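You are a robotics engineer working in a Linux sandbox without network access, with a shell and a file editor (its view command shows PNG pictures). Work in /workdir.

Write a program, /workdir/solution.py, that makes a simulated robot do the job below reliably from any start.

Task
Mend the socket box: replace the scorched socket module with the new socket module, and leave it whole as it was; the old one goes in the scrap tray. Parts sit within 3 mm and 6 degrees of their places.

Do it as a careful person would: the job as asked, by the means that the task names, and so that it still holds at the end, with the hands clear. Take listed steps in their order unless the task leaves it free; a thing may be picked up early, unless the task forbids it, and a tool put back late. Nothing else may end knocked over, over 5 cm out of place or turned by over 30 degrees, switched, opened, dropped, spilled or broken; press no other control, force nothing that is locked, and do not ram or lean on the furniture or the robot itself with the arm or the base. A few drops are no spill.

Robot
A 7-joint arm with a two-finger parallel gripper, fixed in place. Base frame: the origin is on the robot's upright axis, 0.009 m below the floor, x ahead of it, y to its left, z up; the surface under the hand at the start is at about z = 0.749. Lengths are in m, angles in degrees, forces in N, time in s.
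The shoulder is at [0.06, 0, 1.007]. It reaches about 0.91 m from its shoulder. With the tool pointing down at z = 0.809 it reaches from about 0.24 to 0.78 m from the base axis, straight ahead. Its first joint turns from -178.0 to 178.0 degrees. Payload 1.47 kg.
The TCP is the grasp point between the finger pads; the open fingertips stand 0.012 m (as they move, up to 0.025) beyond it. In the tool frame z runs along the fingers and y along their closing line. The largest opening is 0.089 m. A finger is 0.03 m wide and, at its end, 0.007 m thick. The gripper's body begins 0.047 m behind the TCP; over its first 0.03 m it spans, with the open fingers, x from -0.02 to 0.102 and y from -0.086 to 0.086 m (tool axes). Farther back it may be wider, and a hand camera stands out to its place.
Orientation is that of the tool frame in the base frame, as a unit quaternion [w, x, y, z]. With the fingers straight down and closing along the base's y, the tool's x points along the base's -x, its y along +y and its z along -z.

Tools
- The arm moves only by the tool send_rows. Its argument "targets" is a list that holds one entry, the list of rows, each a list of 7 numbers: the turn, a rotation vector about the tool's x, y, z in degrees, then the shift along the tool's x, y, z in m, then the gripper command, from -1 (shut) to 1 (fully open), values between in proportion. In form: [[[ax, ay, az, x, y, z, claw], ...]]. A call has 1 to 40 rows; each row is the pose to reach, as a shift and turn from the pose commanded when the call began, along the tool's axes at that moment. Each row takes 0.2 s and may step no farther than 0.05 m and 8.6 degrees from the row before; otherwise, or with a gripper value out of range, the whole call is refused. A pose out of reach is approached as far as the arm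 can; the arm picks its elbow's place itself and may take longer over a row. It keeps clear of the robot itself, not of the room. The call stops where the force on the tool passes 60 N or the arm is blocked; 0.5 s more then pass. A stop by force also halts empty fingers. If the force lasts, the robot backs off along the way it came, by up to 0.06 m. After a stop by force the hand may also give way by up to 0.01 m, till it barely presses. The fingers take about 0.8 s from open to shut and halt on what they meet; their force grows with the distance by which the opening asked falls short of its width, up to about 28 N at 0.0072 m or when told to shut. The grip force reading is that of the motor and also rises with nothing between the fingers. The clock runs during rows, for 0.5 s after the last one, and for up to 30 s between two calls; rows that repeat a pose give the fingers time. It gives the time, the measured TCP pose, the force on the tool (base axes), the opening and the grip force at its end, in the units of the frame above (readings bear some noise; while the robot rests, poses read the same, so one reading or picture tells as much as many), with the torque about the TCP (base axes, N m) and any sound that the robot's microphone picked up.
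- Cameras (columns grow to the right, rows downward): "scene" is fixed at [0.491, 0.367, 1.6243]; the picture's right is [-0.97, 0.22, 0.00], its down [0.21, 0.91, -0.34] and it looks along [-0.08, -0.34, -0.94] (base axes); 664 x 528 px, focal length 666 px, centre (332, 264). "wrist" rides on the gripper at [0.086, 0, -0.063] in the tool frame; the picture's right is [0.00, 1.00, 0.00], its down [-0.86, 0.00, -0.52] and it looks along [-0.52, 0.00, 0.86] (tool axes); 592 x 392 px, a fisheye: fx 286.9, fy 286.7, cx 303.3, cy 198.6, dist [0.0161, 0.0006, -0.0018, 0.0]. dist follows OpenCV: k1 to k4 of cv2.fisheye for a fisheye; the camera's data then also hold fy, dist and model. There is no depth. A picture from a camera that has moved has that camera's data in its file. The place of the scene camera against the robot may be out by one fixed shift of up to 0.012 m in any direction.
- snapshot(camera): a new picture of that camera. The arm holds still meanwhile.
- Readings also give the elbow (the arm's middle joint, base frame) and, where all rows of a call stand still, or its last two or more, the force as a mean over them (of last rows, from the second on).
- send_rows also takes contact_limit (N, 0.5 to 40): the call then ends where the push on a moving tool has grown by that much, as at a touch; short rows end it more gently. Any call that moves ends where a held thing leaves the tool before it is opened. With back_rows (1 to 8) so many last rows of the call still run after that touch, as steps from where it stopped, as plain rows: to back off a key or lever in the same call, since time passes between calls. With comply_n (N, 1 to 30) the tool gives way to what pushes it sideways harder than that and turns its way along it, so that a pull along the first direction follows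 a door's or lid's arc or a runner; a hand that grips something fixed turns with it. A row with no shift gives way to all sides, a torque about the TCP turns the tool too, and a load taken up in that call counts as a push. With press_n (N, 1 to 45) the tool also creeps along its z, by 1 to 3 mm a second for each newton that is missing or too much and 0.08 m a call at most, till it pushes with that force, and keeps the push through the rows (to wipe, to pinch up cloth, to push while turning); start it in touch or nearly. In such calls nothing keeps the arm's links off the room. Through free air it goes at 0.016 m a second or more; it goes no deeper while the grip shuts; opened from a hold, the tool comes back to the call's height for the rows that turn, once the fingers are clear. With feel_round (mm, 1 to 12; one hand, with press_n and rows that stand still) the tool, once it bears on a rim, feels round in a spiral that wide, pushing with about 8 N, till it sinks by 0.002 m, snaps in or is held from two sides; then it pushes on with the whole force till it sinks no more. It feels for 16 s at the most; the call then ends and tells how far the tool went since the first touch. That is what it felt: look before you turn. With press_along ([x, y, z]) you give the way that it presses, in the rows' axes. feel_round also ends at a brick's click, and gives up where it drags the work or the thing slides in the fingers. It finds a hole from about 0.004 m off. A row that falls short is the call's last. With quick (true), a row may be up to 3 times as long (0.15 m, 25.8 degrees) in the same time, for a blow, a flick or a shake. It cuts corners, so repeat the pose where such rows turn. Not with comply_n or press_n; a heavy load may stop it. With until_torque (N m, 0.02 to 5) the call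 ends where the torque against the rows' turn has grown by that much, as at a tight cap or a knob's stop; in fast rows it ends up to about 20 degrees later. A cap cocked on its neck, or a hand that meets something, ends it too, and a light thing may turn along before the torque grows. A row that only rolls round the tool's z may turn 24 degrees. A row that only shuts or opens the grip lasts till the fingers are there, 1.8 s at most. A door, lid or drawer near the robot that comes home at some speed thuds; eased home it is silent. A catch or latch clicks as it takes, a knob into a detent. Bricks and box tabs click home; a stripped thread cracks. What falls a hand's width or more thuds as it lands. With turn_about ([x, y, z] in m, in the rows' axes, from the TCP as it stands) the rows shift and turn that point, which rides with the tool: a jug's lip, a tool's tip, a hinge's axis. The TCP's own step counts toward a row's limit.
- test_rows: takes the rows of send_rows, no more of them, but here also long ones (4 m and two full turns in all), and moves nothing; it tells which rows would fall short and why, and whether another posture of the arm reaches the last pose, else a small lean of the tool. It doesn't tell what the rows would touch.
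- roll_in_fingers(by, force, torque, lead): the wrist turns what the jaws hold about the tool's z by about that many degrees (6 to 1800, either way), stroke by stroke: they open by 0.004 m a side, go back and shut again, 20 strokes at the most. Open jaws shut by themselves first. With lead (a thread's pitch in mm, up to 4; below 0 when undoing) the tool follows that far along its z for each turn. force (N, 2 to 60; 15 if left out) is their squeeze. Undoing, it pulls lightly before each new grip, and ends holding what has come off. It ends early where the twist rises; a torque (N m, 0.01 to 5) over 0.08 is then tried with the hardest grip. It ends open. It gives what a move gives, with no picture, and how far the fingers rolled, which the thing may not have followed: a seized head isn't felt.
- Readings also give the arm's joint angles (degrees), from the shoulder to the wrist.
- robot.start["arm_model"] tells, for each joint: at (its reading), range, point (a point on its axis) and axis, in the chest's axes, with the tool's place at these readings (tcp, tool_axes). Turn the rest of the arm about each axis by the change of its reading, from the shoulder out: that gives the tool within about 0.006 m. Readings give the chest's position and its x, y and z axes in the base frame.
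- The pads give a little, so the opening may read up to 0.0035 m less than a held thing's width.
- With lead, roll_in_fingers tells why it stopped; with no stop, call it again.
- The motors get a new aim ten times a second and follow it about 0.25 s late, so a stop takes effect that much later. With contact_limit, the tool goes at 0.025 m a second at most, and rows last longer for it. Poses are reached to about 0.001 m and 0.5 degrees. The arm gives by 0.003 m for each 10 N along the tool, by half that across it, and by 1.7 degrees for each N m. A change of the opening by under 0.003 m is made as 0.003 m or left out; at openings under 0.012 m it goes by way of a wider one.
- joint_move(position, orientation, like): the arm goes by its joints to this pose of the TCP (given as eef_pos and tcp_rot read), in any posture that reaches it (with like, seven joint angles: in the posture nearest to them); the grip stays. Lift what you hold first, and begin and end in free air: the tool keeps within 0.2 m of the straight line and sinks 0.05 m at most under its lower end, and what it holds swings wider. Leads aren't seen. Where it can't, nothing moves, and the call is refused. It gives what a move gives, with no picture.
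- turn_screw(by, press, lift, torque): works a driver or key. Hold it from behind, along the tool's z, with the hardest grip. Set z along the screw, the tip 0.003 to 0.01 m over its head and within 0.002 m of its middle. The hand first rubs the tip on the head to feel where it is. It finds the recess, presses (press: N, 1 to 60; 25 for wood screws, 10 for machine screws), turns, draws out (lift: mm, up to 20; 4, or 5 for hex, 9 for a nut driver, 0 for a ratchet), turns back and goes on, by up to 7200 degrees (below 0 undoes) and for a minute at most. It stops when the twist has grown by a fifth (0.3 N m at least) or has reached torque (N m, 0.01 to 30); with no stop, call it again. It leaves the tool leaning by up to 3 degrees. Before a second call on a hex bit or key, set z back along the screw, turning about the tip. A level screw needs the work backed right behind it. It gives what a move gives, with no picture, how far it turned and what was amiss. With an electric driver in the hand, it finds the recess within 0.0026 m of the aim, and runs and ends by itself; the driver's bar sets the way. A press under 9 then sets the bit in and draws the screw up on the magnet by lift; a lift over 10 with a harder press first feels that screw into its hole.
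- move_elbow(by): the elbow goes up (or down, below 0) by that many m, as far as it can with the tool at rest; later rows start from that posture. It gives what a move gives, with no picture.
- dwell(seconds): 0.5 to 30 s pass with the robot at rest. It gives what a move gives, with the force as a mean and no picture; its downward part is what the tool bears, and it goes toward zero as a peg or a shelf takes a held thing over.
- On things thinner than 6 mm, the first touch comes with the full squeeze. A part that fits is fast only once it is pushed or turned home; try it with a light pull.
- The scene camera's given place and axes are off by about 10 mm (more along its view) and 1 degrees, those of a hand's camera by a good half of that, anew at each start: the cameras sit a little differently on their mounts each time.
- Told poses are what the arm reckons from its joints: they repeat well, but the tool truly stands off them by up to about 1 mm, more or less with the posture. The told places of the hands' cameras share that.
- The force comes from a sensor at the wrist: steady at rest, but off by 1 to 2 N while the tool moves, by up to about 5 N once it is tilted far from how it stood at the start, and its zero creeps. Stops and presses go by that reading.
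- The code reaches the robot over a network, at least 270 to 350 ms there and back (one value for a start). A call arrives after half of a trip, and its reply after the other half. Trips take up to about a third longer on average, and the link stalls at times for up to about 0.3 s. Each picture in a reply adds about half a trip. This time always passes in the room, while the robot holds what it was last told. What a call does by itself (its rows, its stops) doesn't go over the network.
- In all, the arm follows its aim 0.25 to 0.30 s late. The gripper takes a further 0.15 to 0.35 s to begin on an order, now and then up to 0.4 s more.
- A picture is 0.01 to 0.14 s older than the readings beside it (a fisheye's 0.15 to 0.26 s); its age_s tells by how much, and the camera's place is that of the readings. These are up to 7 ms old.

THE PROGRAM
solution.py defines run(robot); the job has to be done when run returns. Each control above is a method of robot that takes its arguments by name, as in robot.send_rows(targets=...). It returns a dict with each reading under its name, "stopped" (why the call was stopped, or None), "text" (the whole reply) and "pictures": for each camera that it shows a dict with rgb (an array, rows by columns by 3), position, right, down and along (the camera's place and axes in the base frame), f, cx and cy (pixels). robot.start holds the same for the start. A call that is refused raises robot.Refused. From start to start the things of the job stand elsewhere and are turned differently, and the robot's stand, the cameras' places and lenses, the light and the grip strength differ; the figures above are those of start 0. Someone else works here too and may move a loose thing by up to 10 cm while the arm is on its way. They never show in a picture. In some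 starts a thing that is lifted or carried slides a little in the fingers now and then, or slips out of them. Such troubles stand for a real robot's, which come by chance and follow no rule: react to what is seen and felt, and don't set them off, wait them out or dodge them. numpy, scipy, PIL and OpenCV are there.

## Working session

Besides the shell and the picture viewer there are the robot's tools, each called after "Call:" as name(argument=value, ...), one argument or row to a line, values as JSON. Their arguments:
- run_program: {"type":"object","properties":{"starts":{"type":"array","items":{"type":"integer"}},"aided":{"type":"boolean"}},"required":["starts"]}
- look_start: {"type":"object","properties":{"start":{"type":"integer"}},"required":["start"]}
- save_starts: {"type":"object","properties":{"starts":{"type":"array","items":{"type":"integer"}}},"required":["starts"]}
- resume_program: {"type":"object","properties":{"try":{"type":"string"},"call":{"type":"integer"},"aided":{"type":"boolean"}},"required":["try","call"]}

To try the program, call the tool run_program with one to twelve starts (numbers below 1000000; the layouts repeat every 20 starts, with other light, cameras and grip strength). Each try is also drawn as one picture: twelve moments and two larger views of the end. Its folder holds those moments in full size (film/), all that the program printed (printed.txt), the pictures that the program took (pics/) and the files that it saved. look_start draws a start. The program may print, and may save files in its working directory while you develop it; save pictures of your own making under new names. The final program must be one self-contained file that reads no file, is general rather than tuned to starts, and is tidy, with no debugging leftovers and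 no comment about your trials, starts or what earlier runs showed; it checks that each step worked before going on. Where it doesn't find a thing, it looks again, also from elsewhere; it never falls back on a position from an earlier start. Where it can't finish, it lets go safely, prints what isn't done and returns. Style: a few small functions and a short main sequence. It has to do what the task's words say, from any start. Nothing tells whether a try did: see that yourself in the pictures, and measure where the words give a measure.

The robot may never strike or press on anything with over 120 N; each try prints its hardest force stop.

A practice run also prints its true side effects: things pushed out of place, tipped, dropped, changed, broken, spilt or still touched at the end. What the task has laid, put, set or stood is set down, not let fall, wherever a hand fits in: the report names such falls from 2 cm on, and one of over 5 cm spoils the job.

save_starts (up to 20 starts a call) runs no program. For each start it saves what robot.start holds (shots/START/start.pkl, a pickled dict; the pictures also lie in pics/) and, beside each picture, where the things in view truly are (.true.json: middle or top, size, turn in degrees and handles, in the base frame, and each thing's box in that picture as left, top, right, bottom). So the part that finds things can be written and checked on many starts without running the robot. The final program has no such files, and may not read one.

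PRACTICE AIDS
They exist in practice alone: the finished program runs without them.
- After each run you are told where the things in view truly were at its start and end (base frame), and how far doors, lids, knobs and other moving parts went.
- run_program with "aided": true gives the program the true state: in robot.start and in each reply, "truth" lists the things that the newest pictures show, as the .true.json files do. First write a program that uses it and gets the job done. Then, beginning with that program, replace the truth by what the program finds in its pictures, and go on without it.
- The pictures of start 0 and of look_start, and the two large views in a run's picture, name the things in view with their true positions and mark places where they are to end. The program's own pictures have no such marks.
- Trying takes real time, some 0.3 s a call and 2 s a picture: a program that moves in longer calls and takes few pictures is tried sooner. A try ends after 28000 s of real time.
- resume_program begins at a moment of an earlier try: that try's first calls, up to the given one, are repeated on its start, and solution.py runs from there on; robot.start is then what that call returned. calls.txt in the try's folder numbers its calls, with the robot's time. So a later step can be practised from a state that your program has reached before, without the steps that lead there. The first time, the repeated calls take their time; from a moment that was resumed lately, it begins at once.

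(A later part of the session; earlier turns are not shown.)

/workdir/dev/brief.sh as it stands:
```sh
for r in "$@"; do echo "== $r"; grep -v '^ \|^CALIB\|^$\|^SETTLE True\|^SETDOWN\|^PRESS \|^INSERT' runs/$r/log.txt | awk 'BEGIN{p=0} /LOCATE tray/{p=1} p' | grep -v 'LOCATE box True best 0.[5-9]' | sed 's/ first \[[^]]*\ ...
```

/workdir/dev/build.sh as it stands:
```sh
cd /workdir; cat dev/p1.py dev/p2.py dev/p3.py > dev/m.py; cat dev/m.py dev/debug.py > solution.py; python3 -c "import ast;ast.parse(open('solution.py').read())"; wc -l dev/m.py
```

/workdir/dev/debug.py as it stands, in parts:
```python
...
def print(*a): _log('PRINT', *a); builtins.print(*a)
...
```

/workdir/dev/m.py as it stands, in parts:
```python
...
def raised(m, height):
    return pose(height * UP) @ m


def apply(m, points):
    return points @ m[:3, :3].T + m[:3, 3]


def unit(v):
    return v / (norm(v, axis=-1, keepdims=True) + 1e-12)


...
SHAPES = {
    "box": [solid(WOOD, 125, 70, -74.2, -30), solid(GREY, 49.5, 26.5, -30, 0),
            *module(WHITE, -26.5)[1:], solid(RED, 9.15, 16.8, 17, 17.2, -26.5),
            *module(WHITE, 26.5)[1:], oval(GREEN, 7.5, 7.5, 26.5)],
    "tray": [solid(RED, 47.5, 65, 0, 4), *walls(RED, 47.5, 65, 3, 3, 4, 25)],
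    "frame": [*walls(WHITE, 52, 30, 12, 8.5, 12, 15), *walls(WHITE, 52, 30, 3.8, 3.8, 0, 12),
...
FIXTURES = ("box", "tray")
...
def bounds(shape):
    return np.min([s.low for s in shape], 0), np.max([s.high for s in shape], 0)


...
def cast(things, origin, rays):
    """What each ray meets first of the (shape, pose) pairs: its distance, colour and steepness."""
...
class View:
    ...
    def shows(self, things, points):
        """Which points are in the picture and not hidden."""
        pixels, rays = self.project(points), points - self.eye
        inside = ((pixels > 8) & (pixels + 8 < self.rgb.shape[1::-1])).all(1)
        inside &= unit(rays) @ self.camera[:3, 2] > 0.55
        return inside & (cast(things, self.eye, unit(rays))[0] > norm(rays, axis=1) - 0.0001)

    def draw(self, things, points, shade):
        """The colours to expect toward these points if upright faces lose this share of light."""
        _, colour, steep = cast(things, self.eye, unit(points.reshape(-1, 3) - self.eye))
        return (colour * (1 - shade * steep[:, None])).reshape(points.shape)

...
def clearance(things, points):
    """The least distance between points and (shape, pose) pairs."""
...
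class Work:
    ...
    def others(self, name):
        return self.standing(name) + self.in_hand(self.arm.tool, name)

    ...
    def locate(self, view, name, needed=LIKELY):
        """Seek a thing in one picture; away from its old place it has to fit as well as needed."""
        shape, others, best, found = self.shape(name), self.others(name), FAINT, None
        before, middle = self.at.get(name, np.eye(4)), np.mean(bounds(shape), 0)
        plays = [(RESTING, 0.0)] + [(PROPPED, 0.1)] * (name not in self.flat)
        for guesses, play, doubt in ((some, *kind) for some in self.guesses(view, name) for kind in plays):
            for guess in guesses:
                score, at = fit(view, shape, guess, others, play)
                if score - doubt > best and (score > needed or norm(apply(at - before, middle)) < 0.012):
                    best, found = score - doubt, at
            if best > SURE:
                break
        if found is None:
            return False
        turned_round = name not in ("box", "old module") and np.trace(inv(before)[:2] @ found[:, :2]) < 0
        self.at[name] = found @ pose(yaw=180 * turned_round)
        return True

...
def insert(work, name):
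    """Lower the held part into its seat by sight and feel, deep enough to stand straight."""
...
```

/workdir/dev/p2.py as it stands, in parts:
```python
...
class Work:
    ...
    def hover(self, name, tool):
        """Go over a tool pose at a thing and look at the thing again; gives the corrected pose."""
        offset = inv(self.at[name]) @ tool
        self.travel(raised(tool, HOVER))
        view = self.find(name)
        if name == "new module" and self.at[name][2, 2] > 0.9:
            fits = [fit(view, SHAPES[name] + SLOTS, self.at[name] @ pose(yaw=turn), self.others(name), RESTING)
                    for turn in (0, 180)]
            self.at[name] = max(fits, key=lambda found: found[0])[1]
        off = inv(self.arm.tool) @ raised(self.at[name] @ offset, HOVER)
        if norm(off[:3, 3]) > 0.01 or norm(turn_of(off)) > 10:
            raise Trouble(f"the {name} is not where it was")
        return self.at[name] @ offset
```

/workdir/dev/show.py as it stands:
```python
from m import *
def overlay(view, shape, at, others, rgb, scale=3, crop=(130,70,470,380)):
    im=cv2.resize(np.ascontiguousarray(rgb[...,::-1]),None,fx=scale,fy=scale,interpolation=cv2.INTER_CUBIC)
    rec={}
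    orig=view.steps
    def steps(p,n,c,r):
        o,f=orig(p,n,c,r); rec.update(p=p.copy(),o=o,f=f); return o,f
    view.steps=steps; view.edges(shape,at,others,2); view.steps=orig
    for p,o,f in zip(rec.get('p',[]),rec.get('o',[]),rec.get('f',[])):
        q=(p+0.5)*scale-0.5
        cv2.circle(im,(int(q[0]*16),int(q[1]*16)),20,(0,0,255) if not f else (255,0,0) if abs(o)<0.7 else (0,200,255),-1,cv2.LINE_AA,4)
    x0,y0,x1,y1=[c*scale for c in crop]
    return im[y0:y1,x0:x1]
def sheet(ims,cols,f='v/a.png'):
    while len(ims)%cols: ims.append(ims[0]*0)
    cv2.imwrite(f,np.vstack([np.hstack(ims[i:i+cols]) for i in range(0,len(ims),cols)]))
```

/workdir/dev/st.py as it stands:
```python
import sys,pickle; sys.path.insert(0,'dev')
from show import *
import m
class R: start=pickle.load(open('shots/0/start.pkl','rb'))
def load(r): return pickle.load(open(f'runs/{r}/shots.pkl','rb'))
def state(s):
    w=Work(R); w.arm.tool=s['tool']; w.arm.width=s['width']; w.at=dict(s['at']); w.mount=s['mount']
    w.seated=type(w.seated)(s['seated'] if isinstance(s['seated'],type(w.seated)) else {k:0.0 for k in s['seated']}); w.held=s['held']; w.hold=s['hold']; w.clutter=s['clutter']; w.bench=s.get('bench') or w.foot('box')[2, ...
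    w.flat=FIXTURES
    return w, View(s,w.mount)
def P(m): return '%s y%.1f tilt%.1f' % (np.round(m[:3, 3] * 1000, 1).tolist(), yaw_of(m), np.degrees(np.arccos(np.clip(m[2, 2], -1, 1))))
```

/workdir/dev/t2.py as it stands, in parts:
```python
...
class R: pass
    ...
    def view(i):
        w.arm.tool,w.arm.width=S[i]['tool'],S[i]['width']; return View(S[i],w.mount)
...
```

View /workdir/v/a.png

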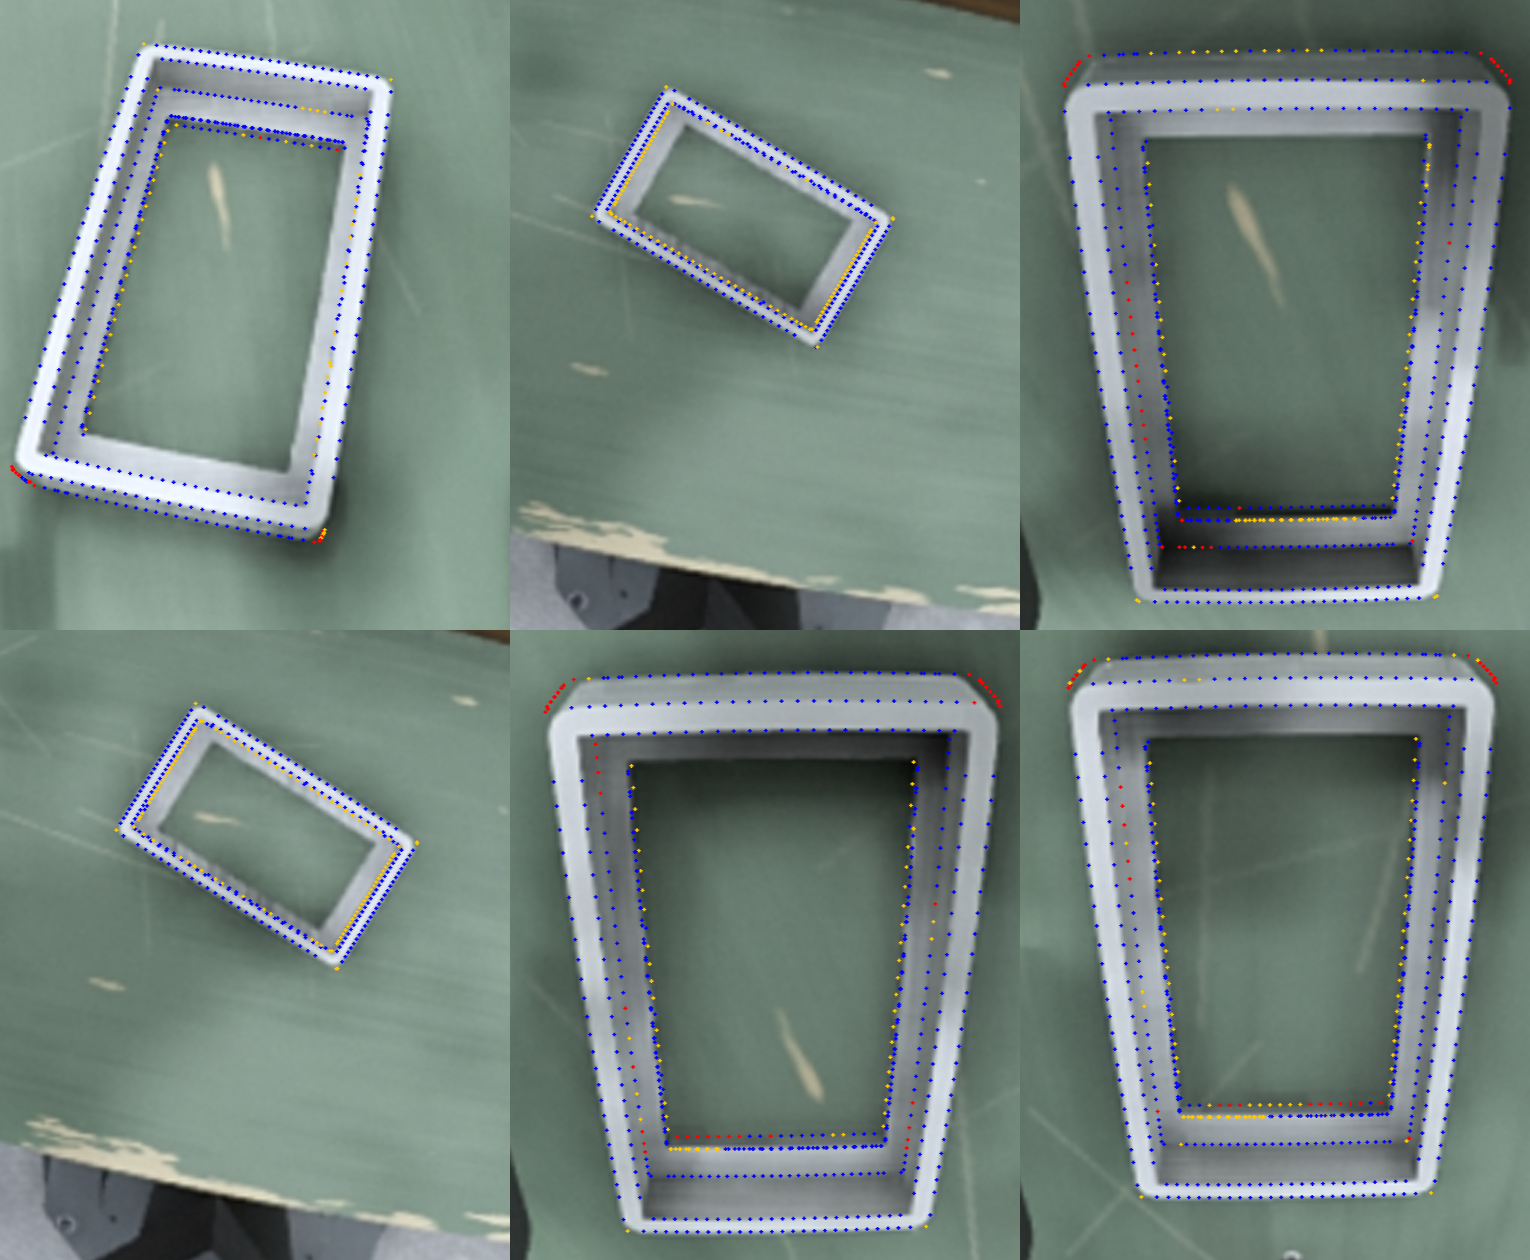

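```bash
cat /tmp/bash_jobs.1000/79c3dce28456/stdout /tmp/bash_jobs.1000/79c3dce28456/stderr
```

```text
039_start27 old module step 1 face 1 x -155 y -83 z 0 yaw 130 gap 7 r 0.48
[(('frame', 1), 21), (('frame', 2), 5), (('frame', 3), 7), (('frame', 4), 23), (('new module', 1), 5), (('new module', 2), 7), (('new module', 3), 31), (('new module', 4), 13), (('old module', -1), 1), (('old module', 1), 55)]
[(('frame', 1), 28), (('frame', 2), 4), (('frame', 3), 8), (('frame', 4), 16), (('new module', 1), 10), (('new module', 2), 8), (('new module', 3), 31), (('new module', 4), 7), (('old module', 1), 56)]
```

View /workdir/v/a.png

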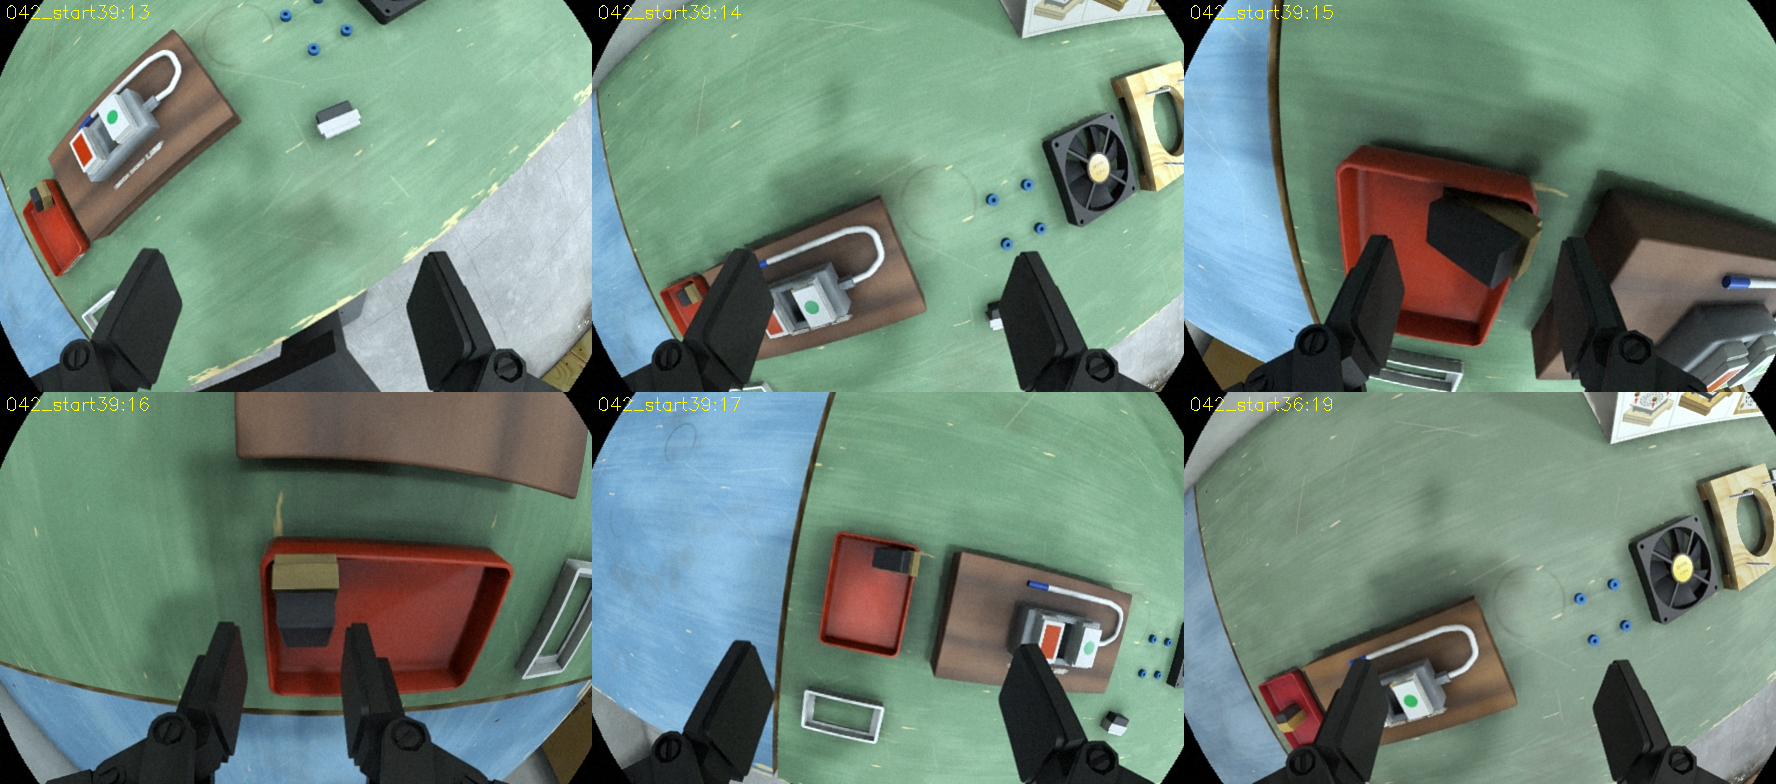

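```bash
cd /workdir && export OMP_NUM_THREADS=1 && cat > /tmp/t.py <<'EOF'
import sys,time; sys.path.insert(0,'dev')
from st import *
def cover(view, shape, at, others):
    low, high = bounds(shape)
    points = apply(at, np.random.default_rng(0).uniform(low - 0.012, high + 0.012, (2000, 3)))
    _, drawn, steep = cast(others + [(shape, at)], view.eye, unit(points - view.eye))
    use = view.shows(others, points) & (steep < 0.5)
    without = view.draw(others, points[use], 0)
    return use.sum(), (drawn[use]!=without).any(1).sum()
for r,i,n in (('042_start36',19,'new module'),('042_start36',10,'old module'),('042_start39',14,'old module'),('042_start40',21,'new module'),('041_start37',22,'new module'),('041_start37',15,'old module'),('041_start37',34,'frame'),('041_start37',30,'frame'),('041_start37',31,'frame'),('041_start37',32,'frame')):
    w,v=state(load(r)[i]); ok=w.locate(v,n)
    print(r,i,n,ok,cover(v,SHAPES[n],w.at[n],w.others(n)),P(inv(w.at['box'])@w.at[n]))
EOF
python3 /tmp/t.py
```

```text
042_start36 19 new module True (np.int64(671), np.int64(175)) [-21.3, 65.3, -61.3] y-92.4 tilt89.7
042_start36 10 old module True (np.int64(1059), np.int64(551)) [-143.8, 34.9, -55.3] y-12.5 tilt77.8
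042_start39 14 old module True (np.int64(670), np.int64(262)) [-191.6, 51.1, -52.6] y102.8 tilt179.8
042_start40 21 new module True (np.int64(1056), np.int64(487)) [5.8, 41.6, -2.4] y-0.5 tilt88.7
041_start37 22 new module True (np.int64(1782), np.int64(682)) [37.7, -102.2, -57.4] y9.9 tilt179.8
041_start37 15 old module True (np.int64(1547), np.int64(553)) [-93.2, 12.6, -16.6] y17.8 tilt0.2
041_start37 34 frame True (np.int64(1824), np.int64(831)) [-28.2, -47.6, -9.6] y-3.2 tilt39.2
041_start37 30 frame True (np.int64(1808), np.int64(557)) [-220.3, -164.4, -57.9] y-0.2 tilt179.8
041_start37 31 frame True (np.int64(1612), np.int64(959)) [-147.6, -164.0, -21.8] y-0.3 tilt90.1
041_start37 32 frame True (np.int64(1845), np.int64(578)) [-174.0, -165.7, -73.0] y0.3 tilt0.3
```

```bash
cd /workdir && cat > /tmp/e.py <<'EOF'
import sys; sys.path.insert(0,'dev'); from ed import *
sub(P2, """                if score - doubt > best and (score > needed or norm(apply(at - before, middle)) < 0.012):
""", """                buried = name not in FIXTURES and not clearance(others, apply(raised(at, 0.015), middle[None]))
                unmoved = norm(apply(at - before, middle)) < 0.012
                if score - doubt > best and (score > needed or unmoved) and not buried:
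""")
EOF
python3 /tmp/e.py; sh dev/build.sh; sh dev/brief.sh 042_start42 042_start38 | cut -c1-130 | uniq
```

```text
1046 dev/m.py
== 042_start42
LOCATE tray 0.65 of 2 [520.6, 112.4, 736.2] y-89.8 tilt0.1
LOCATE new 0.86 of 4 [637.8, -257.5, 750.0] y68.8 tilt89.9
PICK frame cost 4.7 lean -0 turn 102 w 0.060 -> bench [-220.0, -165.0, -74.2] y-0.0 tilt0.1
DROP frame [-110.  -83.   33.]
PRINT Setback: test drop.
LOCATE frame 0.70 of 17 [376.3, 4.2, 751.9] y-113.6 tilt179.9
RECOVERED frame shot 8 mid [-104. -145.  -66.] err 1.0 true tilt 180
PICK frame cost 10.8 lean 0 turn 74 w 0.060 -> bench [-220.0, -165.0, -59.2] y-0.0 tilt179.9
LOCATE frame 0.77 of 1 [376.7, 4.8, 751.9] y-113.9 tilt180.0
PICK old cost 0.3 lean 35 turn 102 w 0.048 -> tray [-212.2, -0.1, -57.5] y-0.0 tilt0.1
LOCATE tray 0.58 of 4 [521.5, 112.8, 737.0] y-90.0 tilt0.2
LOCATE old 0.69 of 1 [522.0, 113.2, 753.1] y-89.9 tilt0.1
PICK new cost 46.9 lean 30 turn 274 w 0.048 -> bench [58.2, -165.0, -61.5] y-180.0 tilt90.0
LOCATE new 0.75 of 1 [637.2, -258.1, 748.5] y68.7 tilt90.1
DROP new [138.  59.  17.]
PRINT Setback: test drop.
LOCATE new 0.85 of 17 [654.9, -324.2, 749.8] y-67.1 tilt90.1
RECOVERED new shot 14 mid [223. 131. -61.] NOT IN VIEW
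PICK new cost 45.3 lean 0 turn 141 w 0.048 -> bench [61.8, -165.0, -61.5] y0.0 tilt89.9
LOCATE new 0.59 of 60 [654.2, -322.0, 748.3] y-66.5 tilt90.0
PICK new cost 28.7 lean 55 turn 116 w 0.048 -> bench [60.0, -165.0, -60.7] y0.0 tilt0.2
LOCATE new 0.82 of 1 [358.5, -164.8, 748.8] y-90.2 tilt90.2
PICK new cost 1.6 lean 35 turn 118 w 0.048 -> box [0.0, 0.0, -0.0] y0.0 tilt0.0
LOCATE new 0.84 of 1 [358.2, -162.7, 749.9] y-89.6 tilt0.2
PRINT Setback: the new is not where it was.
PICK new cost 2.5 lean 35 turn 118 w 0.048 -> box [0.0, 0.0, -0.0] y0.0 tilt0.0
LOCATE new 0.85 of 3 [357.9, -162.5, 749.9] y89.9 tilt0.2
SIGHT new in box [0.17, -0.44, 38.2] [0.06, 0.76, 0.08] | dh [0.22, -0.29, -0.47] [-0.05, 0.95, -0.1]
SIGHT new in box [-0.58, 0.15, 22.93] [0.37, 0.51, 0.12] | dh [0.09, -0.29, -0.47] [-0.03, 1.4, -0.02]
SEAT new 3.5 
PRESSED new None 0.9
PICK frame cost 51.3 lean 55 turn 251 w 0.060 -> bench [-227.3, -164.9, -22.2] y0.0 tilt90.2
LOCATE frame 0.52 of 38 [322.4, 30.0, 758.1] y-89.5 tilt171.2
PRINT Setback: the frame is not where it was.
PICK frame cost 53.6 lean 46 turn 267 w 0.060 -> bench [-227.3, -164.9, -22.2] y0.0 tilt90.2
LOCATE frame 0.81 of 7 [327.9, 29.9, 751.7] y-89.4 tilt179.9
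PRINT Setback: the frame is not where it was.
PICK frame cost 53.3 lean 55 turn 268 w 0.060 -> bench [-227.3, -164.9, -22.2] y0.0 tilt90.2
LOCATE frame 0.79 of 1 [326.7, 29.9, 751.5] y-89.4 tilt179.9
PICK frame cost 34.0 lean 55 turn 252 w 0.060 -> bench [-180.0, -165.0, -74.2] y0.0 tilt0.2
LOCATE frame 0.68 of 28 [354.1, 111.7, 788.3] y89.8 tilt90.1
PRINT Setback: the frame is not where it was.
PICK frame cost 35.0 lean 55 turn 64 w 0.060 -> bench [-220.0, -165.0, -74.2] y-180.0 tilt0.2
LOCATE frame 0.58 of 36 [355.8, 111.9, 788.9] y90.1 tilt90.0
PICK frame cost 3.7 lean 0 turn 69 w 0.060 -> box [0.0, 0.0, 0.0] y-0.0 tilt0.0
LOCATE frame 0.71 of 7 [354.7, 118.5, 752.2] y-89.4 tilt179.9
PRINT Setback: the frame is not where it was.
PICK frame cost 51.3 lean 55 turn 66 w 0.060 -> bench [-212.3, -164.9, -22.2] y0.0 tilt89.8
LOCATE frame 0.78 of 1 [355.0, 118.3, 751.4] y-89.5 tilt179.9
PICK frame cost 34.0 lean 55 turn 65 w 0.060 -> bench [-220.0, -165.0, -74.2] y0.0 tilt0.2
LOCATE frame 0.66 of 1 [356.3, 110.3, 788.4] y-90.1 tilt89.9
PICK frame cost 2.5 lean -0 turn 68 w 0.060 -> box [0.0, 0.0, 0.0] y-0.0 tilt0.0
LOCATE frame 0.70 of 1 [355.0, 118.1, 737.5] y-89.6 tilt0.1
SIGHT frame in box [1.33, -0.91, 38.37] [0.44, -0.59, -0.07] | dh [-0.14, 0.13, -0.05] [0.03, 0.1, -0.06]
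SIGHT frame in box [0.22, -0.16, 10.36] [0.15, 0.24, -0.12] | dh [-0.42, 0.06, -0.25] [0.06, 0.29, -0.1]
SEAT frame 1.7 
PRESSED frame None 1.2
PRINT The socket box is mended.
CPU 77
0
== 042_start38
LOCATE tray 0.72 of 2 [286.7, 667.3, 734.5] y-41.5 tilt0.1
LOCATE new 0.71 of 4 [535.3, 326.8, 747.6] y-18.6 tilt89.9
PICK frame cost 2.4 lean 0 turn 264 w 0.060 -> bench [-180.0, -165.0, -74.2] y0.0 tilt0.1
DROP frame [-39. -37.  37.]
PRINT Setback: test drop.
LOCATE frame 0.73 of 13 [332.0, 462.8, 749.4] y-22.1 tilt179.9
RECOVERED frame shot 8 mid [ -44. -121.  -68.] NOT IN VIEW
PICK frame cost 10.3 lean -0 turn 183 w 0.012 -> bench [-180.0, -165.0, -59.2] y0.0 tilt179.9
LOCATE frame 0.67 of 1 [332.5, 462.7, 750.1] y-22.2 tilt179.9
PICK old cost 0.7 lean 35 turn 265 w 0.048 -> tray [-213.9, 2.1, -57.6] y0.0 tilt0.1
LOCATE tray 0.67 of 1 [286.8, 666.6, 735.1] y-42.1 tilt0.1
LOCATE old 0.60 of 28 [286.9, 665.9, 751.2] y-42.2 tilt0.1
PICK new cost 43.2 lean -0 turn 307 w 0.048 -> bench [18.2, -165.0, -61.5] y0.0 tilt89.9
LOCATE new False best 0.29 of 58 
LOCATE new 0.81 of 16 [581.4, 363.0, 748.0] y-29.6 tilt90.0
PRINT Setback: the new is not where it was.
PICK new cost 44.2 lean -0 turn 116 w 0.048 -> bench [18.2, -165.0, -61.5] y0.0 tilt89.9
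LOCATE new 0.77 of 1 [581.4, 363.0, 747.4] y-29.1 tilt90.2
PICK new cost 26.3 lean 55 turn 268 w 0.048 -> bench [20.0, -165.0, -60.7] y0.0 tilt0.1
LOCATE new 0.76 of 1 [350.3, 388.4, 747.3] y-41.6 tilt90.3
PICK new cost 0.0 lean 35 turn 266 w 0.048 -> box [-0.0, 0.0, 0.0] y-0.0 tilt0.0
LOCATE new 0.84 of 1 [349.8, 388.1, 748.4] y-41.9 tilt0.2
PRINT Setback: the new is not where it was.
PICK new cost 1.9 lean 35 turn 265 w 0.048 -> box [-0.0, 0.0, 0.0] y-0.0 tilt0.0
LOCATE new 0.87 of 3 [350.2, 388.1, 748.0] y138.0 tilt0.2
DROP new [-16. -88.  82.]
PRINT Setback: test drop.
LOCATE new False best 0.52 of 59 
LOCATE new False best 0.48 of 52 
LOCATE new 0.74 of 12 [425.9, 395.9, 747.7] y55.7 tilt90.0
RECOVERED new shot 21 mid [  71. -107.  -61.] NOT IN VIEW
PICK new cost 44.0 lean 15 turn 188 w 0.048 -> bench [21.8, -165.0, -61.5] y180.0 tilt90.0
LOCATE new 0.60 of 68 [425.9, 395.5, 747.0] y56.0 tilt89.9
PICK new cost 26.3 lean 55 turn 83 w 0.048 -> bench [20.0, -165.0, -60.7] y180.0 tilt0.0
LOCATE new 0.68 of 1 [352.0, 386.9, 746.1] y138.4 tilt90.3
PICK new cost 1.2 lean 35 turn 85 w 0.048 -> box [-0.0, 0.0, 0.0] y-0.0 tilt0.0
LOCATE new 0.82 of 1 [351.7, 387.2, 748.5] y138.3 tilt0.2
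PRINT Setback: the new is not where it was.
PICK new cost 0.7 lean 35 turn 85 w 0.048 -> box [-0.0, 0.0, 0.0] y-0.0 tilt0.0
LOCATE new 0.84 of 3 [351.7, 387.2, 748.1] y-41.8 tilt0.1
SIGHT new in box [-0.96, -0.4, 39.18] [0.2, 0.37, 0.11] | dh [-0.32, -0.27, -1.24] [-0.02, 0.11, -0.06]
SIGHT new in box [-0.14, -0.2, 24.1] [0.24, 0.22, 0.2] | dh [-0.27, -0.29, -1.09] [-0.04, 0.08, 0.04]
SEAT new 3.0 thud
PRESSED new None 0.6
PICK frame cost 46.4 lean 55 turn 245 w 0.060 -> bench [-147.5, -165.0, -22.2] y0.0 tilt90.0
LOCATE frame 0.79 of 7 [208.2, 513.7, 749.6] y-41.6 tilt179.9
PICK frame cost 28.7 lean 55 turn 250 w 0.060 -> bench [-180.0, -165.0, -74.2] y0.0 tilt0.1
LOCATE frame 0.62 of 1 [223.7, 500.2, 785.5] y-42.0 tilt90.0
PICK frame cost 0.1 lean 0 turn 243 w 0.060 -> box [0.0, 0.0, 0.0] y-0.0 tilt0.0
LOCATE frame 0.76 of 1 [199.5, 521.3, 735.0] y-41.6 tilt0.2
SIGHT frame in box [0.62, -0.83, 40.23] [-0.02, 0.05, -0.05] | dh [0.34, -0.08, 0.23] [0.01, -0.12, 0.08]
SIGHT frame in box [0.06, -0.69, 10.72] [0.0, 0.36, -0.09] | dh [0.12, -0.0, 0.41] [0.03, 0.13, -0.0]
SEAT frame 1.5 
PRESSED frame None 0.5
PRINT The socket box is mended.
CPU 76
0
```

```bash
cd /workdir && sed -i 's/the {name} is not where it was/the {name} does not lie as expected/' dev/p2.py && sh dev/build.sh
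```

```text
1046 dev/m.py
```

Call:
run_program(
  starts=[43,44,45,46,47,48,49,50,51,52,53,54],
)

```text
start 43: the program ran to its end; ended at 331 s after 225 calls; force stops 0; side effects: none; picture: runs/043_start43/film.png
truly, at the start (base frame, m): switch module middle [0.532, 0.01, 0.814], turned -95.0 degrees; new socket module middle [0.4, -0.147, 0.751], turned -86.0 degrees; lamp module middle [0.528, -0.043, 0.814], turned -95.0 degrees; cover frame middle [0.53, -0.016, 0.82], turned -95.0 degrees; scorched socket module middle [0.53, -0.016, 0.814], turned -95.0 degrees; mod scrap top [0.547, 0.196, 0.742], turned -95.0 degrees; rubber damper middle [0.464, -0.259, 0.743], turned 85.0 degrees; rubber damper middle [0.524, -0.264, 0.743], turned 85.0 degrees; rubber damper middle [0.46, -0.309, 0.743], turned 85.0 degrees; rubber damper middle [0.52, -0.314, 0.743], turned 85.0 degrees; socket block middle [0.53, -0.016, 0.775], turned -95.0 degrees; square fan middle [0.496, -0.415, 0.751], turned -92.0 degrees
truly, at the end (base frame, m): switch module middle [0.531, 0.009, 0.814], turned -95.0 degrees; new socket module middle [0.529, -0.017, 0.814], turned -95.0 degrees; lamp module middle [0.527, -0.043, 0.814], turned -95.0 degrees; cover frame middle [0.529, -0.017, 0.82], turned -95.0 degrees; scorched socket module middle [0.547, 0.195, 0.757], turned -95.0 degrees; mod scrap top [0.547, 0.196, 0.742], turned -95.0 degrees; socket block middle [0.529, -0.017, 0.775], turned -95.0 degrees; scrap tray middle [0.547, 0.196, 0.751], turned -95.0 degrees; rubber damper middle [0.524, -0.264, 0.743], turned 85.0 degrees; rubber damper middle [0.464, -0.259, 0.743], turned 85.0 degrees; rubber damper middle [0.52, -0.314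, 0.743], turned 85.0 degrees; rubber damper middle [0.46, -0.309, 0.743], turned 85.0 degrees; square fan middle [0.496, -0.415, 0.751], turned -92.0 degrees
The socket box is mended.

start 44: the program ran to its end; ended at 321 s after 205 calls; force stops 0; side effects: none; picture: runs/043_start44/film.png
truly, at the start (base frame, m): switch module middle [0.593, -0.025, 0.814], turned -89.0 degrees; new socket module middle [0.467, -0.185, 0.751], turned -59.0 degrees; lamp module middle [0.594, -0.078, 0.814], turned -89.0 degrees; cover frame middle [0.594, -0.051, 0.82], turned -89.0 degrees; scorched socket module middle [0.594, -0.051, 0.814], turned -89.0 degrees; mod scrap top [0.59, 0.162, 0.742], turned -89.0 degrees; scrap tray middle [0.59, 0.162, 0.751], turned -89.0 degrees; socket block middle [0.594, -0.051, 0.775], turned -89.0 degrees
truly, at the end (base frame, m): switch module middle [0.594, -0.025, 0.814], turned -89.0 degrees; new socket module middle [0.594, -0.052, 0.814], turned -89.0 degrees; lamp module middle [0.595, -0.078, 0.814], turned -89.0 degrees; cover frame middle [0.594, -0.052, 0.82], turned -88.0 degrees; scorched socket module middle [0.59, 0.161, 0.757], turned -89.0 degrees; mod scrap top [0.59, 0.162, 0.742], turned -89.0 degrees; socket block middle [0.594, -0.052, 0.775], turned -89.0 degrees; scrap tray middle [0.59, 0.162, 0.751], turned -89.0 degrees; rubber damper middle [0.614, -0.298, 0.743], turned 91.0 degrees; rubber damper middle [0.554, -0.299, 0.743], turned 91.0 degrees; rubber damper middle [0.615, -0.348, 0.743], turned 91.0 degrees; rubber damper middle [0.555, -0.349, 0.743], turned 91.0 degrees
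The socket box is mended.

start 45: the program ran to its end; ended at 331 s after 216 calls; force stops 0; side effects: none; picture: runs/043_start45/film.png
truly, at the start (base frame, m): switch module middle [0.516, 0.333, 0.808], turned -55.0 degrees; new socket module middle [0.42, 0.2, 0.744], turned 149.0 degrees; lamp module middle [0.547, 0.29, 0.808], turned -55.0 degrees; cover frame middle [0.531, 0.312, 0.813], turned -55.0 degrees; scorched socket module middle [0.531, 0.312, 0.808], turned -55.0 degrees; mod scrap top [0.409, 0.486, 0.736], turned -55.0 degrees; socket block middle [0.531, 0.312, 0.769], turned -55.0 degrees; scrap tray middle [0.409, 0.486, 0.744], turned -55.0 degrees
truly, at the end (base frame, m): switch module middle [0.515, 0.332, 0.808], turned -54.0 degrees; new socket module middle [0.53, 0.311, 0.807], turned -55.0 degrees; lamp module middle [0.546, 0.289, 0.808], turned -54.0 degrees; cover frame middle [0.53, 0.311, 0.813], turned -55.0 degrees; scorched socket module middle [0.408, 0.486, 0.751], turned -56.0 degrees; mod scrap top [0.409, 0.486, 0.736], turned -55.0 degrees; socket block middle [0.53, 0.311, 0.769], turned -54.0 degrees; scrap tray middle [0.409, 0.486, 0.744], turned -55.0 degrees; rubber damper middle [0.686, 0.119, 0.737], turned 125.0 degrees; rubber damper middle [0.637, 0.084, 0.737], turned 125.0 degrees; rubber damper middle [0.715, 0.078, 0.737], turned 125.0 degrees; rubber damper middle [0.666, 0.043, 0.737], turned 125.0 degrees; square fan middle [0.762, -0.015, 0.744], turned -52.0 degrees
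Setback: the new module does not lie as expected.
The socket box is mended.

start 46: the program ran to its end; ended at 493 s after 316 calls; force stops 0; side effects: none; picture: runs/043_start46/film.png
truly, at the start (base frame, m): switch module middle [0.639, 0.281, 0.819], turned -40.0 degrees; new socket module middle [0.528, 0.095, 0.756], turned -103.0 degrees; lamp module middle [0.68, 0.247, 0.819], turned -40.0 degrees; cover frame middle [0.66, 0.264, 0.825], turned -40.0 degrees; scorched socket module middle [0.66, 0.264, 0.819], turned -40.0 degrees; mod scrap top [0.497, 0.401, 0.747], turned -40.0 degrees
truly, at the end (base frame, m): switch module middle [0.64, 0.281, 0.819], turned -40.0 degrees; new socket module middle [0.66, 0.264, 0.819], turned -40.0 degrees; lamp module middle [0.68, 0.247, 0.819], turned -40.0 degrees; cover frame middle [0.66, 0.264, 0.825], turned -41.0 degrees; scorched socket module middle [0.497, 0.402, 0.763], turned -41.0 degrees; mod scrap top [0.498, 0.402, 0.747], turned -40.0 degrees; socket block middle [0.66, 0.264, 0.78], turned -40.0 degrees; scrap tray middle [0.498, 0.402, 0.756], turned -40.0 degrees; rubber damper middle [0.858, 0.116, 0.748], turned 140.0 degrees; rubber damper middle [0.819, 0.07, 0.748], turned 140.0 degrees; rubber damper middle [0.896, 0.083, 0.748], turned 140.0 degrees; rubber damper middle [0.857, 0.038, 0.748], turned 140.0 degrees
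Setback: the new module does not lie as expected.
Setback: a part slipped in the fingers.
Setback: a part slipped in the fingers.
Setback: the new module does not lie as expected.
Setback: a part slipped in the fingers.
The socket box is mended.

start 47: the program ran to its end; ended at 330 s after 225 calls; force stops 0; side effects: none; picture: runs/043_start47/film.png
truly, at the start (base frame, m): switch module middle [0.563, -0.084, 0.819], turned -89.0 degrees; new socket module middle [0.31, -0.17, 0.755], turned 88.0 degrees; lamp module middle [0.564, -0.137, 0.819], turned -89.0 degrees; cover frame middle [0.564, -0.111, 0.824], turned -89.0 degrees; scorched socket module middle [0.564, -0.111, 0.819], turned -89.0 degrees; mod scrap top [0.561, 0.102, 0.747], turned -89.0 degrees; rubber damper middle [0.521, -0.358, 0.748], turned 91.0 degrees; rubber damper middle [0.522, -0.408, 0.748], turned 91.0 degrees; rubber damper middle [0.581, -0.357, 0.748], turned 91.0 degrees; rubber damper middle [0.582, -0.407, 0.748], turned 91.0 degrees; socket block middle [0.564, -0.111, 0.78], turned -89.0 degrees; square fan middle [0.568, -0.511, 0.755], turned -86.0 degrees
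truly, at the end (base frame, m): switch module middle [0.562, -0.085, 0.818], turned -89.0 degrees; new socket module middle [0.563, -0.111, 0.818], turned -89.0 degrees; lamp module middle [0.563, -0.138, 0.819], turned -89.0 degrees; cover frame middle [0.563, -0.111, 0.824], turned -89.0 degrees; scorched socket module middle [0.562, 0.102, 0.762], turned -90.0 degrees; mod scrap top [0.561, 0.103, 0.747], turned -89.0 degrees; socket block middle [0.563, -0.111, 0.78], turned -89.0 degrees; scrap tray middle [0.561, 0.103, 0.755], turned -89.0 degrees; rubber damper middle [0.581, -0.357, 0.748], turned 91.0 degrees; rubber damper middle [0.521, -0.358, 0.748], turned 91.0 degrees; rubber damper middle [0.582, -0.407, 0.748], turned 91.0 degrees; rubber damper middle [0.522, -0.408, 0.748], turned 91.0 degrees; square fan middle [0.568, -0.511, 0.755], turned -86.0 degrees
The socket box is mended.

start 48: the program ran to its end; ended at 355 s after 239 calls; force stops 0; side effects: none; picture: runs/043_start48/film.png
truly, at the start (base frame, m): switch module middle [0.361, 0.511, 0.825], turned -40.0 degrees; new socket module middle [0.601, 0.446, 0.762], turned -136.0 degrees; lamp module middle [0.402, 0.477, 0.825], turned -40.0 degrees; cover frame middle [0.381, 0.494, 0.831], turned -40.0 degrees; scorched socket module middle [0.381, 0.494, 0.825], turned -40.0 degrees; mod scrap top [0.218, 0.631, 0.753], turned -40.0 degrees; scrap tray middle [0.218, 0.631, 0.762], turned -40.0 degrees; socket block middle [0.381, 0.494, 0.786], turned -40.0 degrees
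truly, at the end (base frame, m): switch module middle [0.36, 0.51, 0.825], turned -40.0 degrees; new socket module middle [0.381, 0.493, 0.825], turned -40.0 degrees; lamp module middle [0.401, 0.476, 0.825], turned -40.0 degrees; cover frame middle [0.381, 0.493, 0.831], turned -40.0 degrees; scorched socket module middle [0.218, 0.63, 0.769], turned -40.0 degrees; mod scrap top [0.218, 0.631, 0.753], turned -40.0 degrees; socket block middle [0.381, 0.493, 0.786], turned -40.0 degrees; scrap tray middle [0.218, 0.631, 0.762], turned -40.0 degrees; rubber damper middle [0.58, 0.346, 0.754], turned 140.0 degrees; rubber damper middle [0.542, 0.3, 0.754], turned 140.0 degrees; rubber damper middle [0.618, 0.314, 0.754], turned 140.0 degrees; rubber damper middle [0.58, 0.268, 0.754], turned 140.0 degrees
Setback: the new module does not lie as expected.
The socket box is mended.

start 49: the program ran to its end; ended at 440 s after 275 calls; force stops 0; side effects: none; picture: runs/043_start49/film.png
truly, at the start (base frame, m): switch module middle [0.587, -0.096, 0.819], turned -94.0 degrees; new socket module middle [0.747, -0.275, 0.755], turned 160.0 degrees; lamp module middle [0.583, -0.149, 0.819], turned -94.0 degrees; cover frame middle [0.585, -0.123, 0.824], turned -94.0 degrees; scorched socket module middle [0.585, -0.123, 0.819], turned -94.0 degrees; mod scrap top [0.601, 0.09, 0.747], turned -94.0 degrees; socket block middle [0.585, -0.123, 0.78], turned -94.0 degrees; scrap tray middle [0.601, 0.09, 0.755], turned -94.0 degrees; rubber damper middle [0.522, -0.366, 0.748], turned 86.0 degrees
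truly, at the end (base frame, m): switch module middle [0.587, -0.097, 0.819], turned -94.0 degrees; new socket module middle [0.585, -0.123, 0.819], turned -94.0 degrees; lamp module middle [0.583, -0.15, 0.819], turned -94.0 degrees; cover frame middle [0.585, -0.123, 0.824], turned -94.0 degrees; scorched socket module middle [0.601, 0.09, 0.762], turned -94.0 degrees; mod scrap top [0.601, 0.09, 0.747], turned -94.0 degrees; socket block middle [0.585, -0.123, 0.78], turned -94.0 degrees; scrap tray middle [0.601, 0.09, 0.755], turned -94.0 degrees; rubber damper middle [0.582, -0.37, 0.748], turned 86.0 degrees; rubber damper middle [0.522, -0.366, 0.748], turned 86.0 degrees; rubber damper middle [0.579, -0.42, 0.748], turned 86.0 degrees; rubber damper middle [0.519, -0.416, 0.748], turned 86.0 degrees
Setback: a part slipped in the fingers.
Setback: the new module does not lie as expected.
The socket box is mended.

start 50: the program ran to its end; ended at 344 s after 220 calls; force stops 1, the hardest at 60 N; side effects: none; picture: runs/043_start50/film.png
truly, at the start (base frame, m): switch module middle [0.589, 0.043, 0.813], turned -81.0 degrees; new socket module middle [0.483, -0.07, 0.749], turned 161.0 degrees; lamp module middle [0.597, -0.01, 0.813], turned -81.0 degrees; cover frame middle [0.593, 0.017, 0.818], turned -81.0 degrees; scorched socket module middle [0.593, 0.017, 0.813], turned -81.0 degrees; mod scrap top [0.561, 0.227, 0.741], turned -81.0 degrees; rubber damper middle [0.586, -0.234, 0.742], turned 99.0 degrees; rubber damper middle [0.593, -0.284, 0.742], turned 99.0 degrees; rubber damper middle [0.645, -0.225, 0.742], turned 99.0 degrees; rubber damper middle [0.653, -0.275, 0.742], turned 99.0 degrees; socket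 block middle [0.593, 0.017, 0.774], turned -81.0 degrees
truly, at the end (base frame, m): switch module middle [0.59, 0.043, 0.813], turned -81.0 degrees; new socket module middle [0.594, 0.017, 0.812], turned -81.0 degrees; lamp module middle [0.598, -0.01, 0.813], turned -81.0 degrees; cover frame middle [0.594, 0.017, 0.818], turned -81.0 degrees; scorched socket module middle [0.562, 0.227, 0.756], turned -82.0 degrees; mod scrap top [0.561, 0.227, 0.741], turned -81.0 degrees; socket block middle [0.594, 0.017, 0.774], turned -81.0 degrees; scrap tray middle [0.561, 0.227, 0.749], turned -81.0 degrees; rubber damper middle [0.645, -0.225, 0.742], turned 99.0 degrees; rubber damper middle [0.586, -0.234, 0.742], turned 99.0 degrees; rubber damper middle [0.653, -0.275, 0.742], turned 99.0 degrees; rubber damper middle [0.593, -0.284, 0.742], turned 99.0 degrees
Setback: the new module does not lie as expected.
The socket box is mended.

start 51: the program ran to its end; ended at 361 s after 230 calls; force stops 0; side effects: none; picture: runs/043_start51/film.png
truly, at the start (base frame, m): switch module middle [0.542, 0.423, 0.822], turned -54.0 degrees; new socket module middle [0.503, 0.282, 0.758], turned -90.0 degrees; lamp module middle [0.573, 0.38, 0.822], turned -54.0 degrees; cover frame middle [0.558, 0.402, 0.827], turned -54.0 degrees; scorched socket module middle [0.558, 0.402, 0.822], turned -54.0 degrees; mod scrap top [0.432, 0.574, 0.75], turned -54.0 degrees
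truly, at the end (base frame, m): switch module middle [0.542, 0.423, 0.822], turned -54.0 degrees; new socket module middle [0.558, 0.401, 0.822], turned -54.0 degrees; lamp module middle [0.574, 0.38, 0.822], turned -54.0 degrees; cover frame middle [0.558, 0.401, 0.827], turned -54.0 degrees; scorched socket module middle [0.433, 0.575, 0.765], turned -55.0 degrees; mod scrap top [0.432, 0.574, 0.75], turned -54.0 degrees; socket block middle [0.558, 0.401, 0.783], turned -54.0 degrees; scrap tray middle [0.432, 0.574, 0.758], turned -54.0 degrees; rubber damper middle [0.715, 0.211, 0.751], turned 126.0 degrees; rubber damper middle [0.666, 0.176, 0.751], turned 126.0 degrees; rubber damper middle [0.744, 0.17, 0.751], turned 126.0 degrees; rubber damper middle [0.696, 0.135, 0.751], turned 126.0 degrees
Setback: the new module does not lie as expected.
The socket box is mended.

start 52: the program ran to its end; ended at 351 s after 231 calls; force stops 0; side effects: none; picture: runs/043_start52/film.png
truly, at the start (base frame, m): switch module middle [0.459, 0.422, 0.811], turned -45.0 degrees; new socket module middle [0.702, 0.335, 0.748], turned -129.0 degrees; lamp module middle [0.497, 0.385, 0.811], turned -45.0 degrees; cover frame middle [0.478, 0.403, 0.817], turned -45.0 degrees; scorched socket module middle [0.478, 0.403, 0.811], turned -45.0 degrees; mod scrap top [0.327, 0.553, 0.739], turned -45.0 degrees; socket block middle [0.478, 0.403, 0.772], turned -45.0 degrees; scrap tray middle [0.327, 0.553, 0.747], turned -45.0 degrees
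truly, at the end (base frame, m): switch module middle [0.46, 0.422, 0.811], turned -45.0 degrees; new socket module middle [0.479, 0.403, 0.811], turned -45.0 degrees; lamp module middle [0.498, 0.384, 0.811], turned -45.0 degrees; cover frame middle [0.479, 0.403, 0.817], turned -45.0 degrees; scorched socket module middle [0.327, 0.553, 0.754], turned -45.0 degrees; mod scrap top [0.327, 0.553, 0.739], turned -45.0 degrees; socket block middle [0.479, 0.403, 0.772], turned -45.0 degrees; scrap tray middle [0.327, 0.553, 0.747], turned -45.0 degrees; rubber damper middle [0.664, 0.24, 0.74], turned 135.0 degrees; rubber damper middle [0.622, 0.198, 0.74], turned 135.0 degrees; rubber damper middle [0.7, 0.205, 0.74], turned 135.0 degrees; rubber damper middle [0.658, 0.162, 0.74], turned 135.0 degrees; square fan middle [0.762, 0.122, 0.747], turned -42.0 degrees
Setback: the new module does not lie as expected.
The socket box is mended.

start 53: the program ran to its end; ended at 327 s after 200 calls; force stops 0; side effects: none; picture: runs/043_start53/film.png
truly, at the start (base frame, m): switch module middle [0.549, -0.212, 0.81], turned -104.0 degrees; new socket module middle [0.39, -0.245, 0.747], turned 66.0 degrees; lamp module middle [0.536, -0.264, 0.81], turned -104.0 degrees; cover frame middle [0.542, -0.238, 0.816], turned -104.0 degrees; scorched socket module middle [0.542, -0.238, 0.81], turned -104.0 degrees; mod scrap top [0.593, -0.031, 0.738], turned -104.0 degrees; socket block middle [0.542, -0.238, 0.771], turned -104.0 degrees; rubber damper middle [0.439, -0.467, 0.739], turned 76.0 degrees; scrap tray middle [0.593, -0.031, 0.747], turned -104.0 degrees; rubber damper middle [0.498, -0.482, 0.739], turned 76.0 degrees;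 rubber damper middle [0.427, -0.516, 0.739], turned 76.0 degrees; rubber damper middle [0.486, -0.53, 0.739], turned 76.0 degrees
truly, at the end (base frame, m): switch module middle [0.548, -0.212, 0.81], turned -104.0 degrees; new socket module middle [0.542, -0.238, 0.81], turned -104.0 degrees; lamp module middle [0.536, -0.264, 0.81], turned -104.0 degrees; cover frame middle [0.542, -0.238, 0.816], turned -104.0 degrees; scorched socket module middle [0.592, -0.031, 0.754], turned -104.0 degrees; mod scrap top [0.593, -0.031, 0.738], turned -104.0 degrees; socket block middle [0.542, -0.238, 0.771], turned -104.0 degrees; scrap tray middle [0.593, -0.031, 0.747], turned -104.0 degrees; rubber damper middle [0.498, -0.482, 0.739], turned 76.0 degrees; rubber damper middle [0.439, -0.467, 0.739], turned 76.0 degrees; rubber damper middle [0.486, -0.53, 0.739], turned 76.0 degrees; rubber damper middle [0.427, -0.516, 0.739], turned 76.0 degrees
The socket box is mended.

start 54: the program ran to its end; ended at 369 s after 237 calls; force stops 0; side effects: none; picture: runs/043_start54/film.png
truly, at the start (base frame, m): switch module middle [0.489, 0.519, 0.823], turned -45.0 degrees; new socket module middle [0.514, 0.32, 0.76], turned 19.0 degrees; lamp module middle [0.526, 0.482, 0.823], turned -45.0 degrees; cover frame middle [0.507, 0.5, 0.829], turned -45.0 degrees; scorched socket module middle [0.507, 0.5, 0.823], turned -45.0 degrees; mod scrap top [0.358, 0.652, 0.751], turned -45.0 degrees; rubber damper middle [0.684, 0.257, 0.752], turned 135.0 degrees; rubber damper middle [0.649, 0.293, 0.752], turned 135.0 degrees; square fan middle [0.789, 0.216, 0.76], turned -42.0 degrees; rubber damper middle [0.727, 0.3, 0.752], turned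 135.0 degrees; rubber damper middle [0.692, 0.335, 0.752], turned 135.0 degrees
truly, at the end (base frame, m): switch module middle [0.488, 0.519, 0.823], turned -45.0 degrees; new socket module middle [0.506, 0.5, 0.823], turned -45.0 degrees; lamp module middle [0.525, 0.481, 0.823], turned -45.0 degrees; cover frame middle [0.506, 0.5, 0.829], turned -45.0 degrees; scorched socket module middle [0.357, 0.652, 0.767], turned -46.0 degrees; mod scrap top [0.358, 0.652, 0.751], turned -45.0 degrees; socket block middle [0.506, 0.5, 0.784], turned -45.0 degrees; scrap tray middle [0.358, 0.652, 0.76], turned -45.0 degrees; rubber damper middle [0.692, 0.335, 0.752], turned 135.0 degrees; rubber damper middle [0.649, 0.293, 0.752], turned 135.0 degrees; rubber damper middle [0.727, 0.3, 0.752], turned 135.0 degrees; rubber damper middle [0.684, 0.257, 0.752], turned 135.0 degrees; square fan middle [0.789, 0.216, 0.76], turned -42.0 degrees
The socket box is mended.
```

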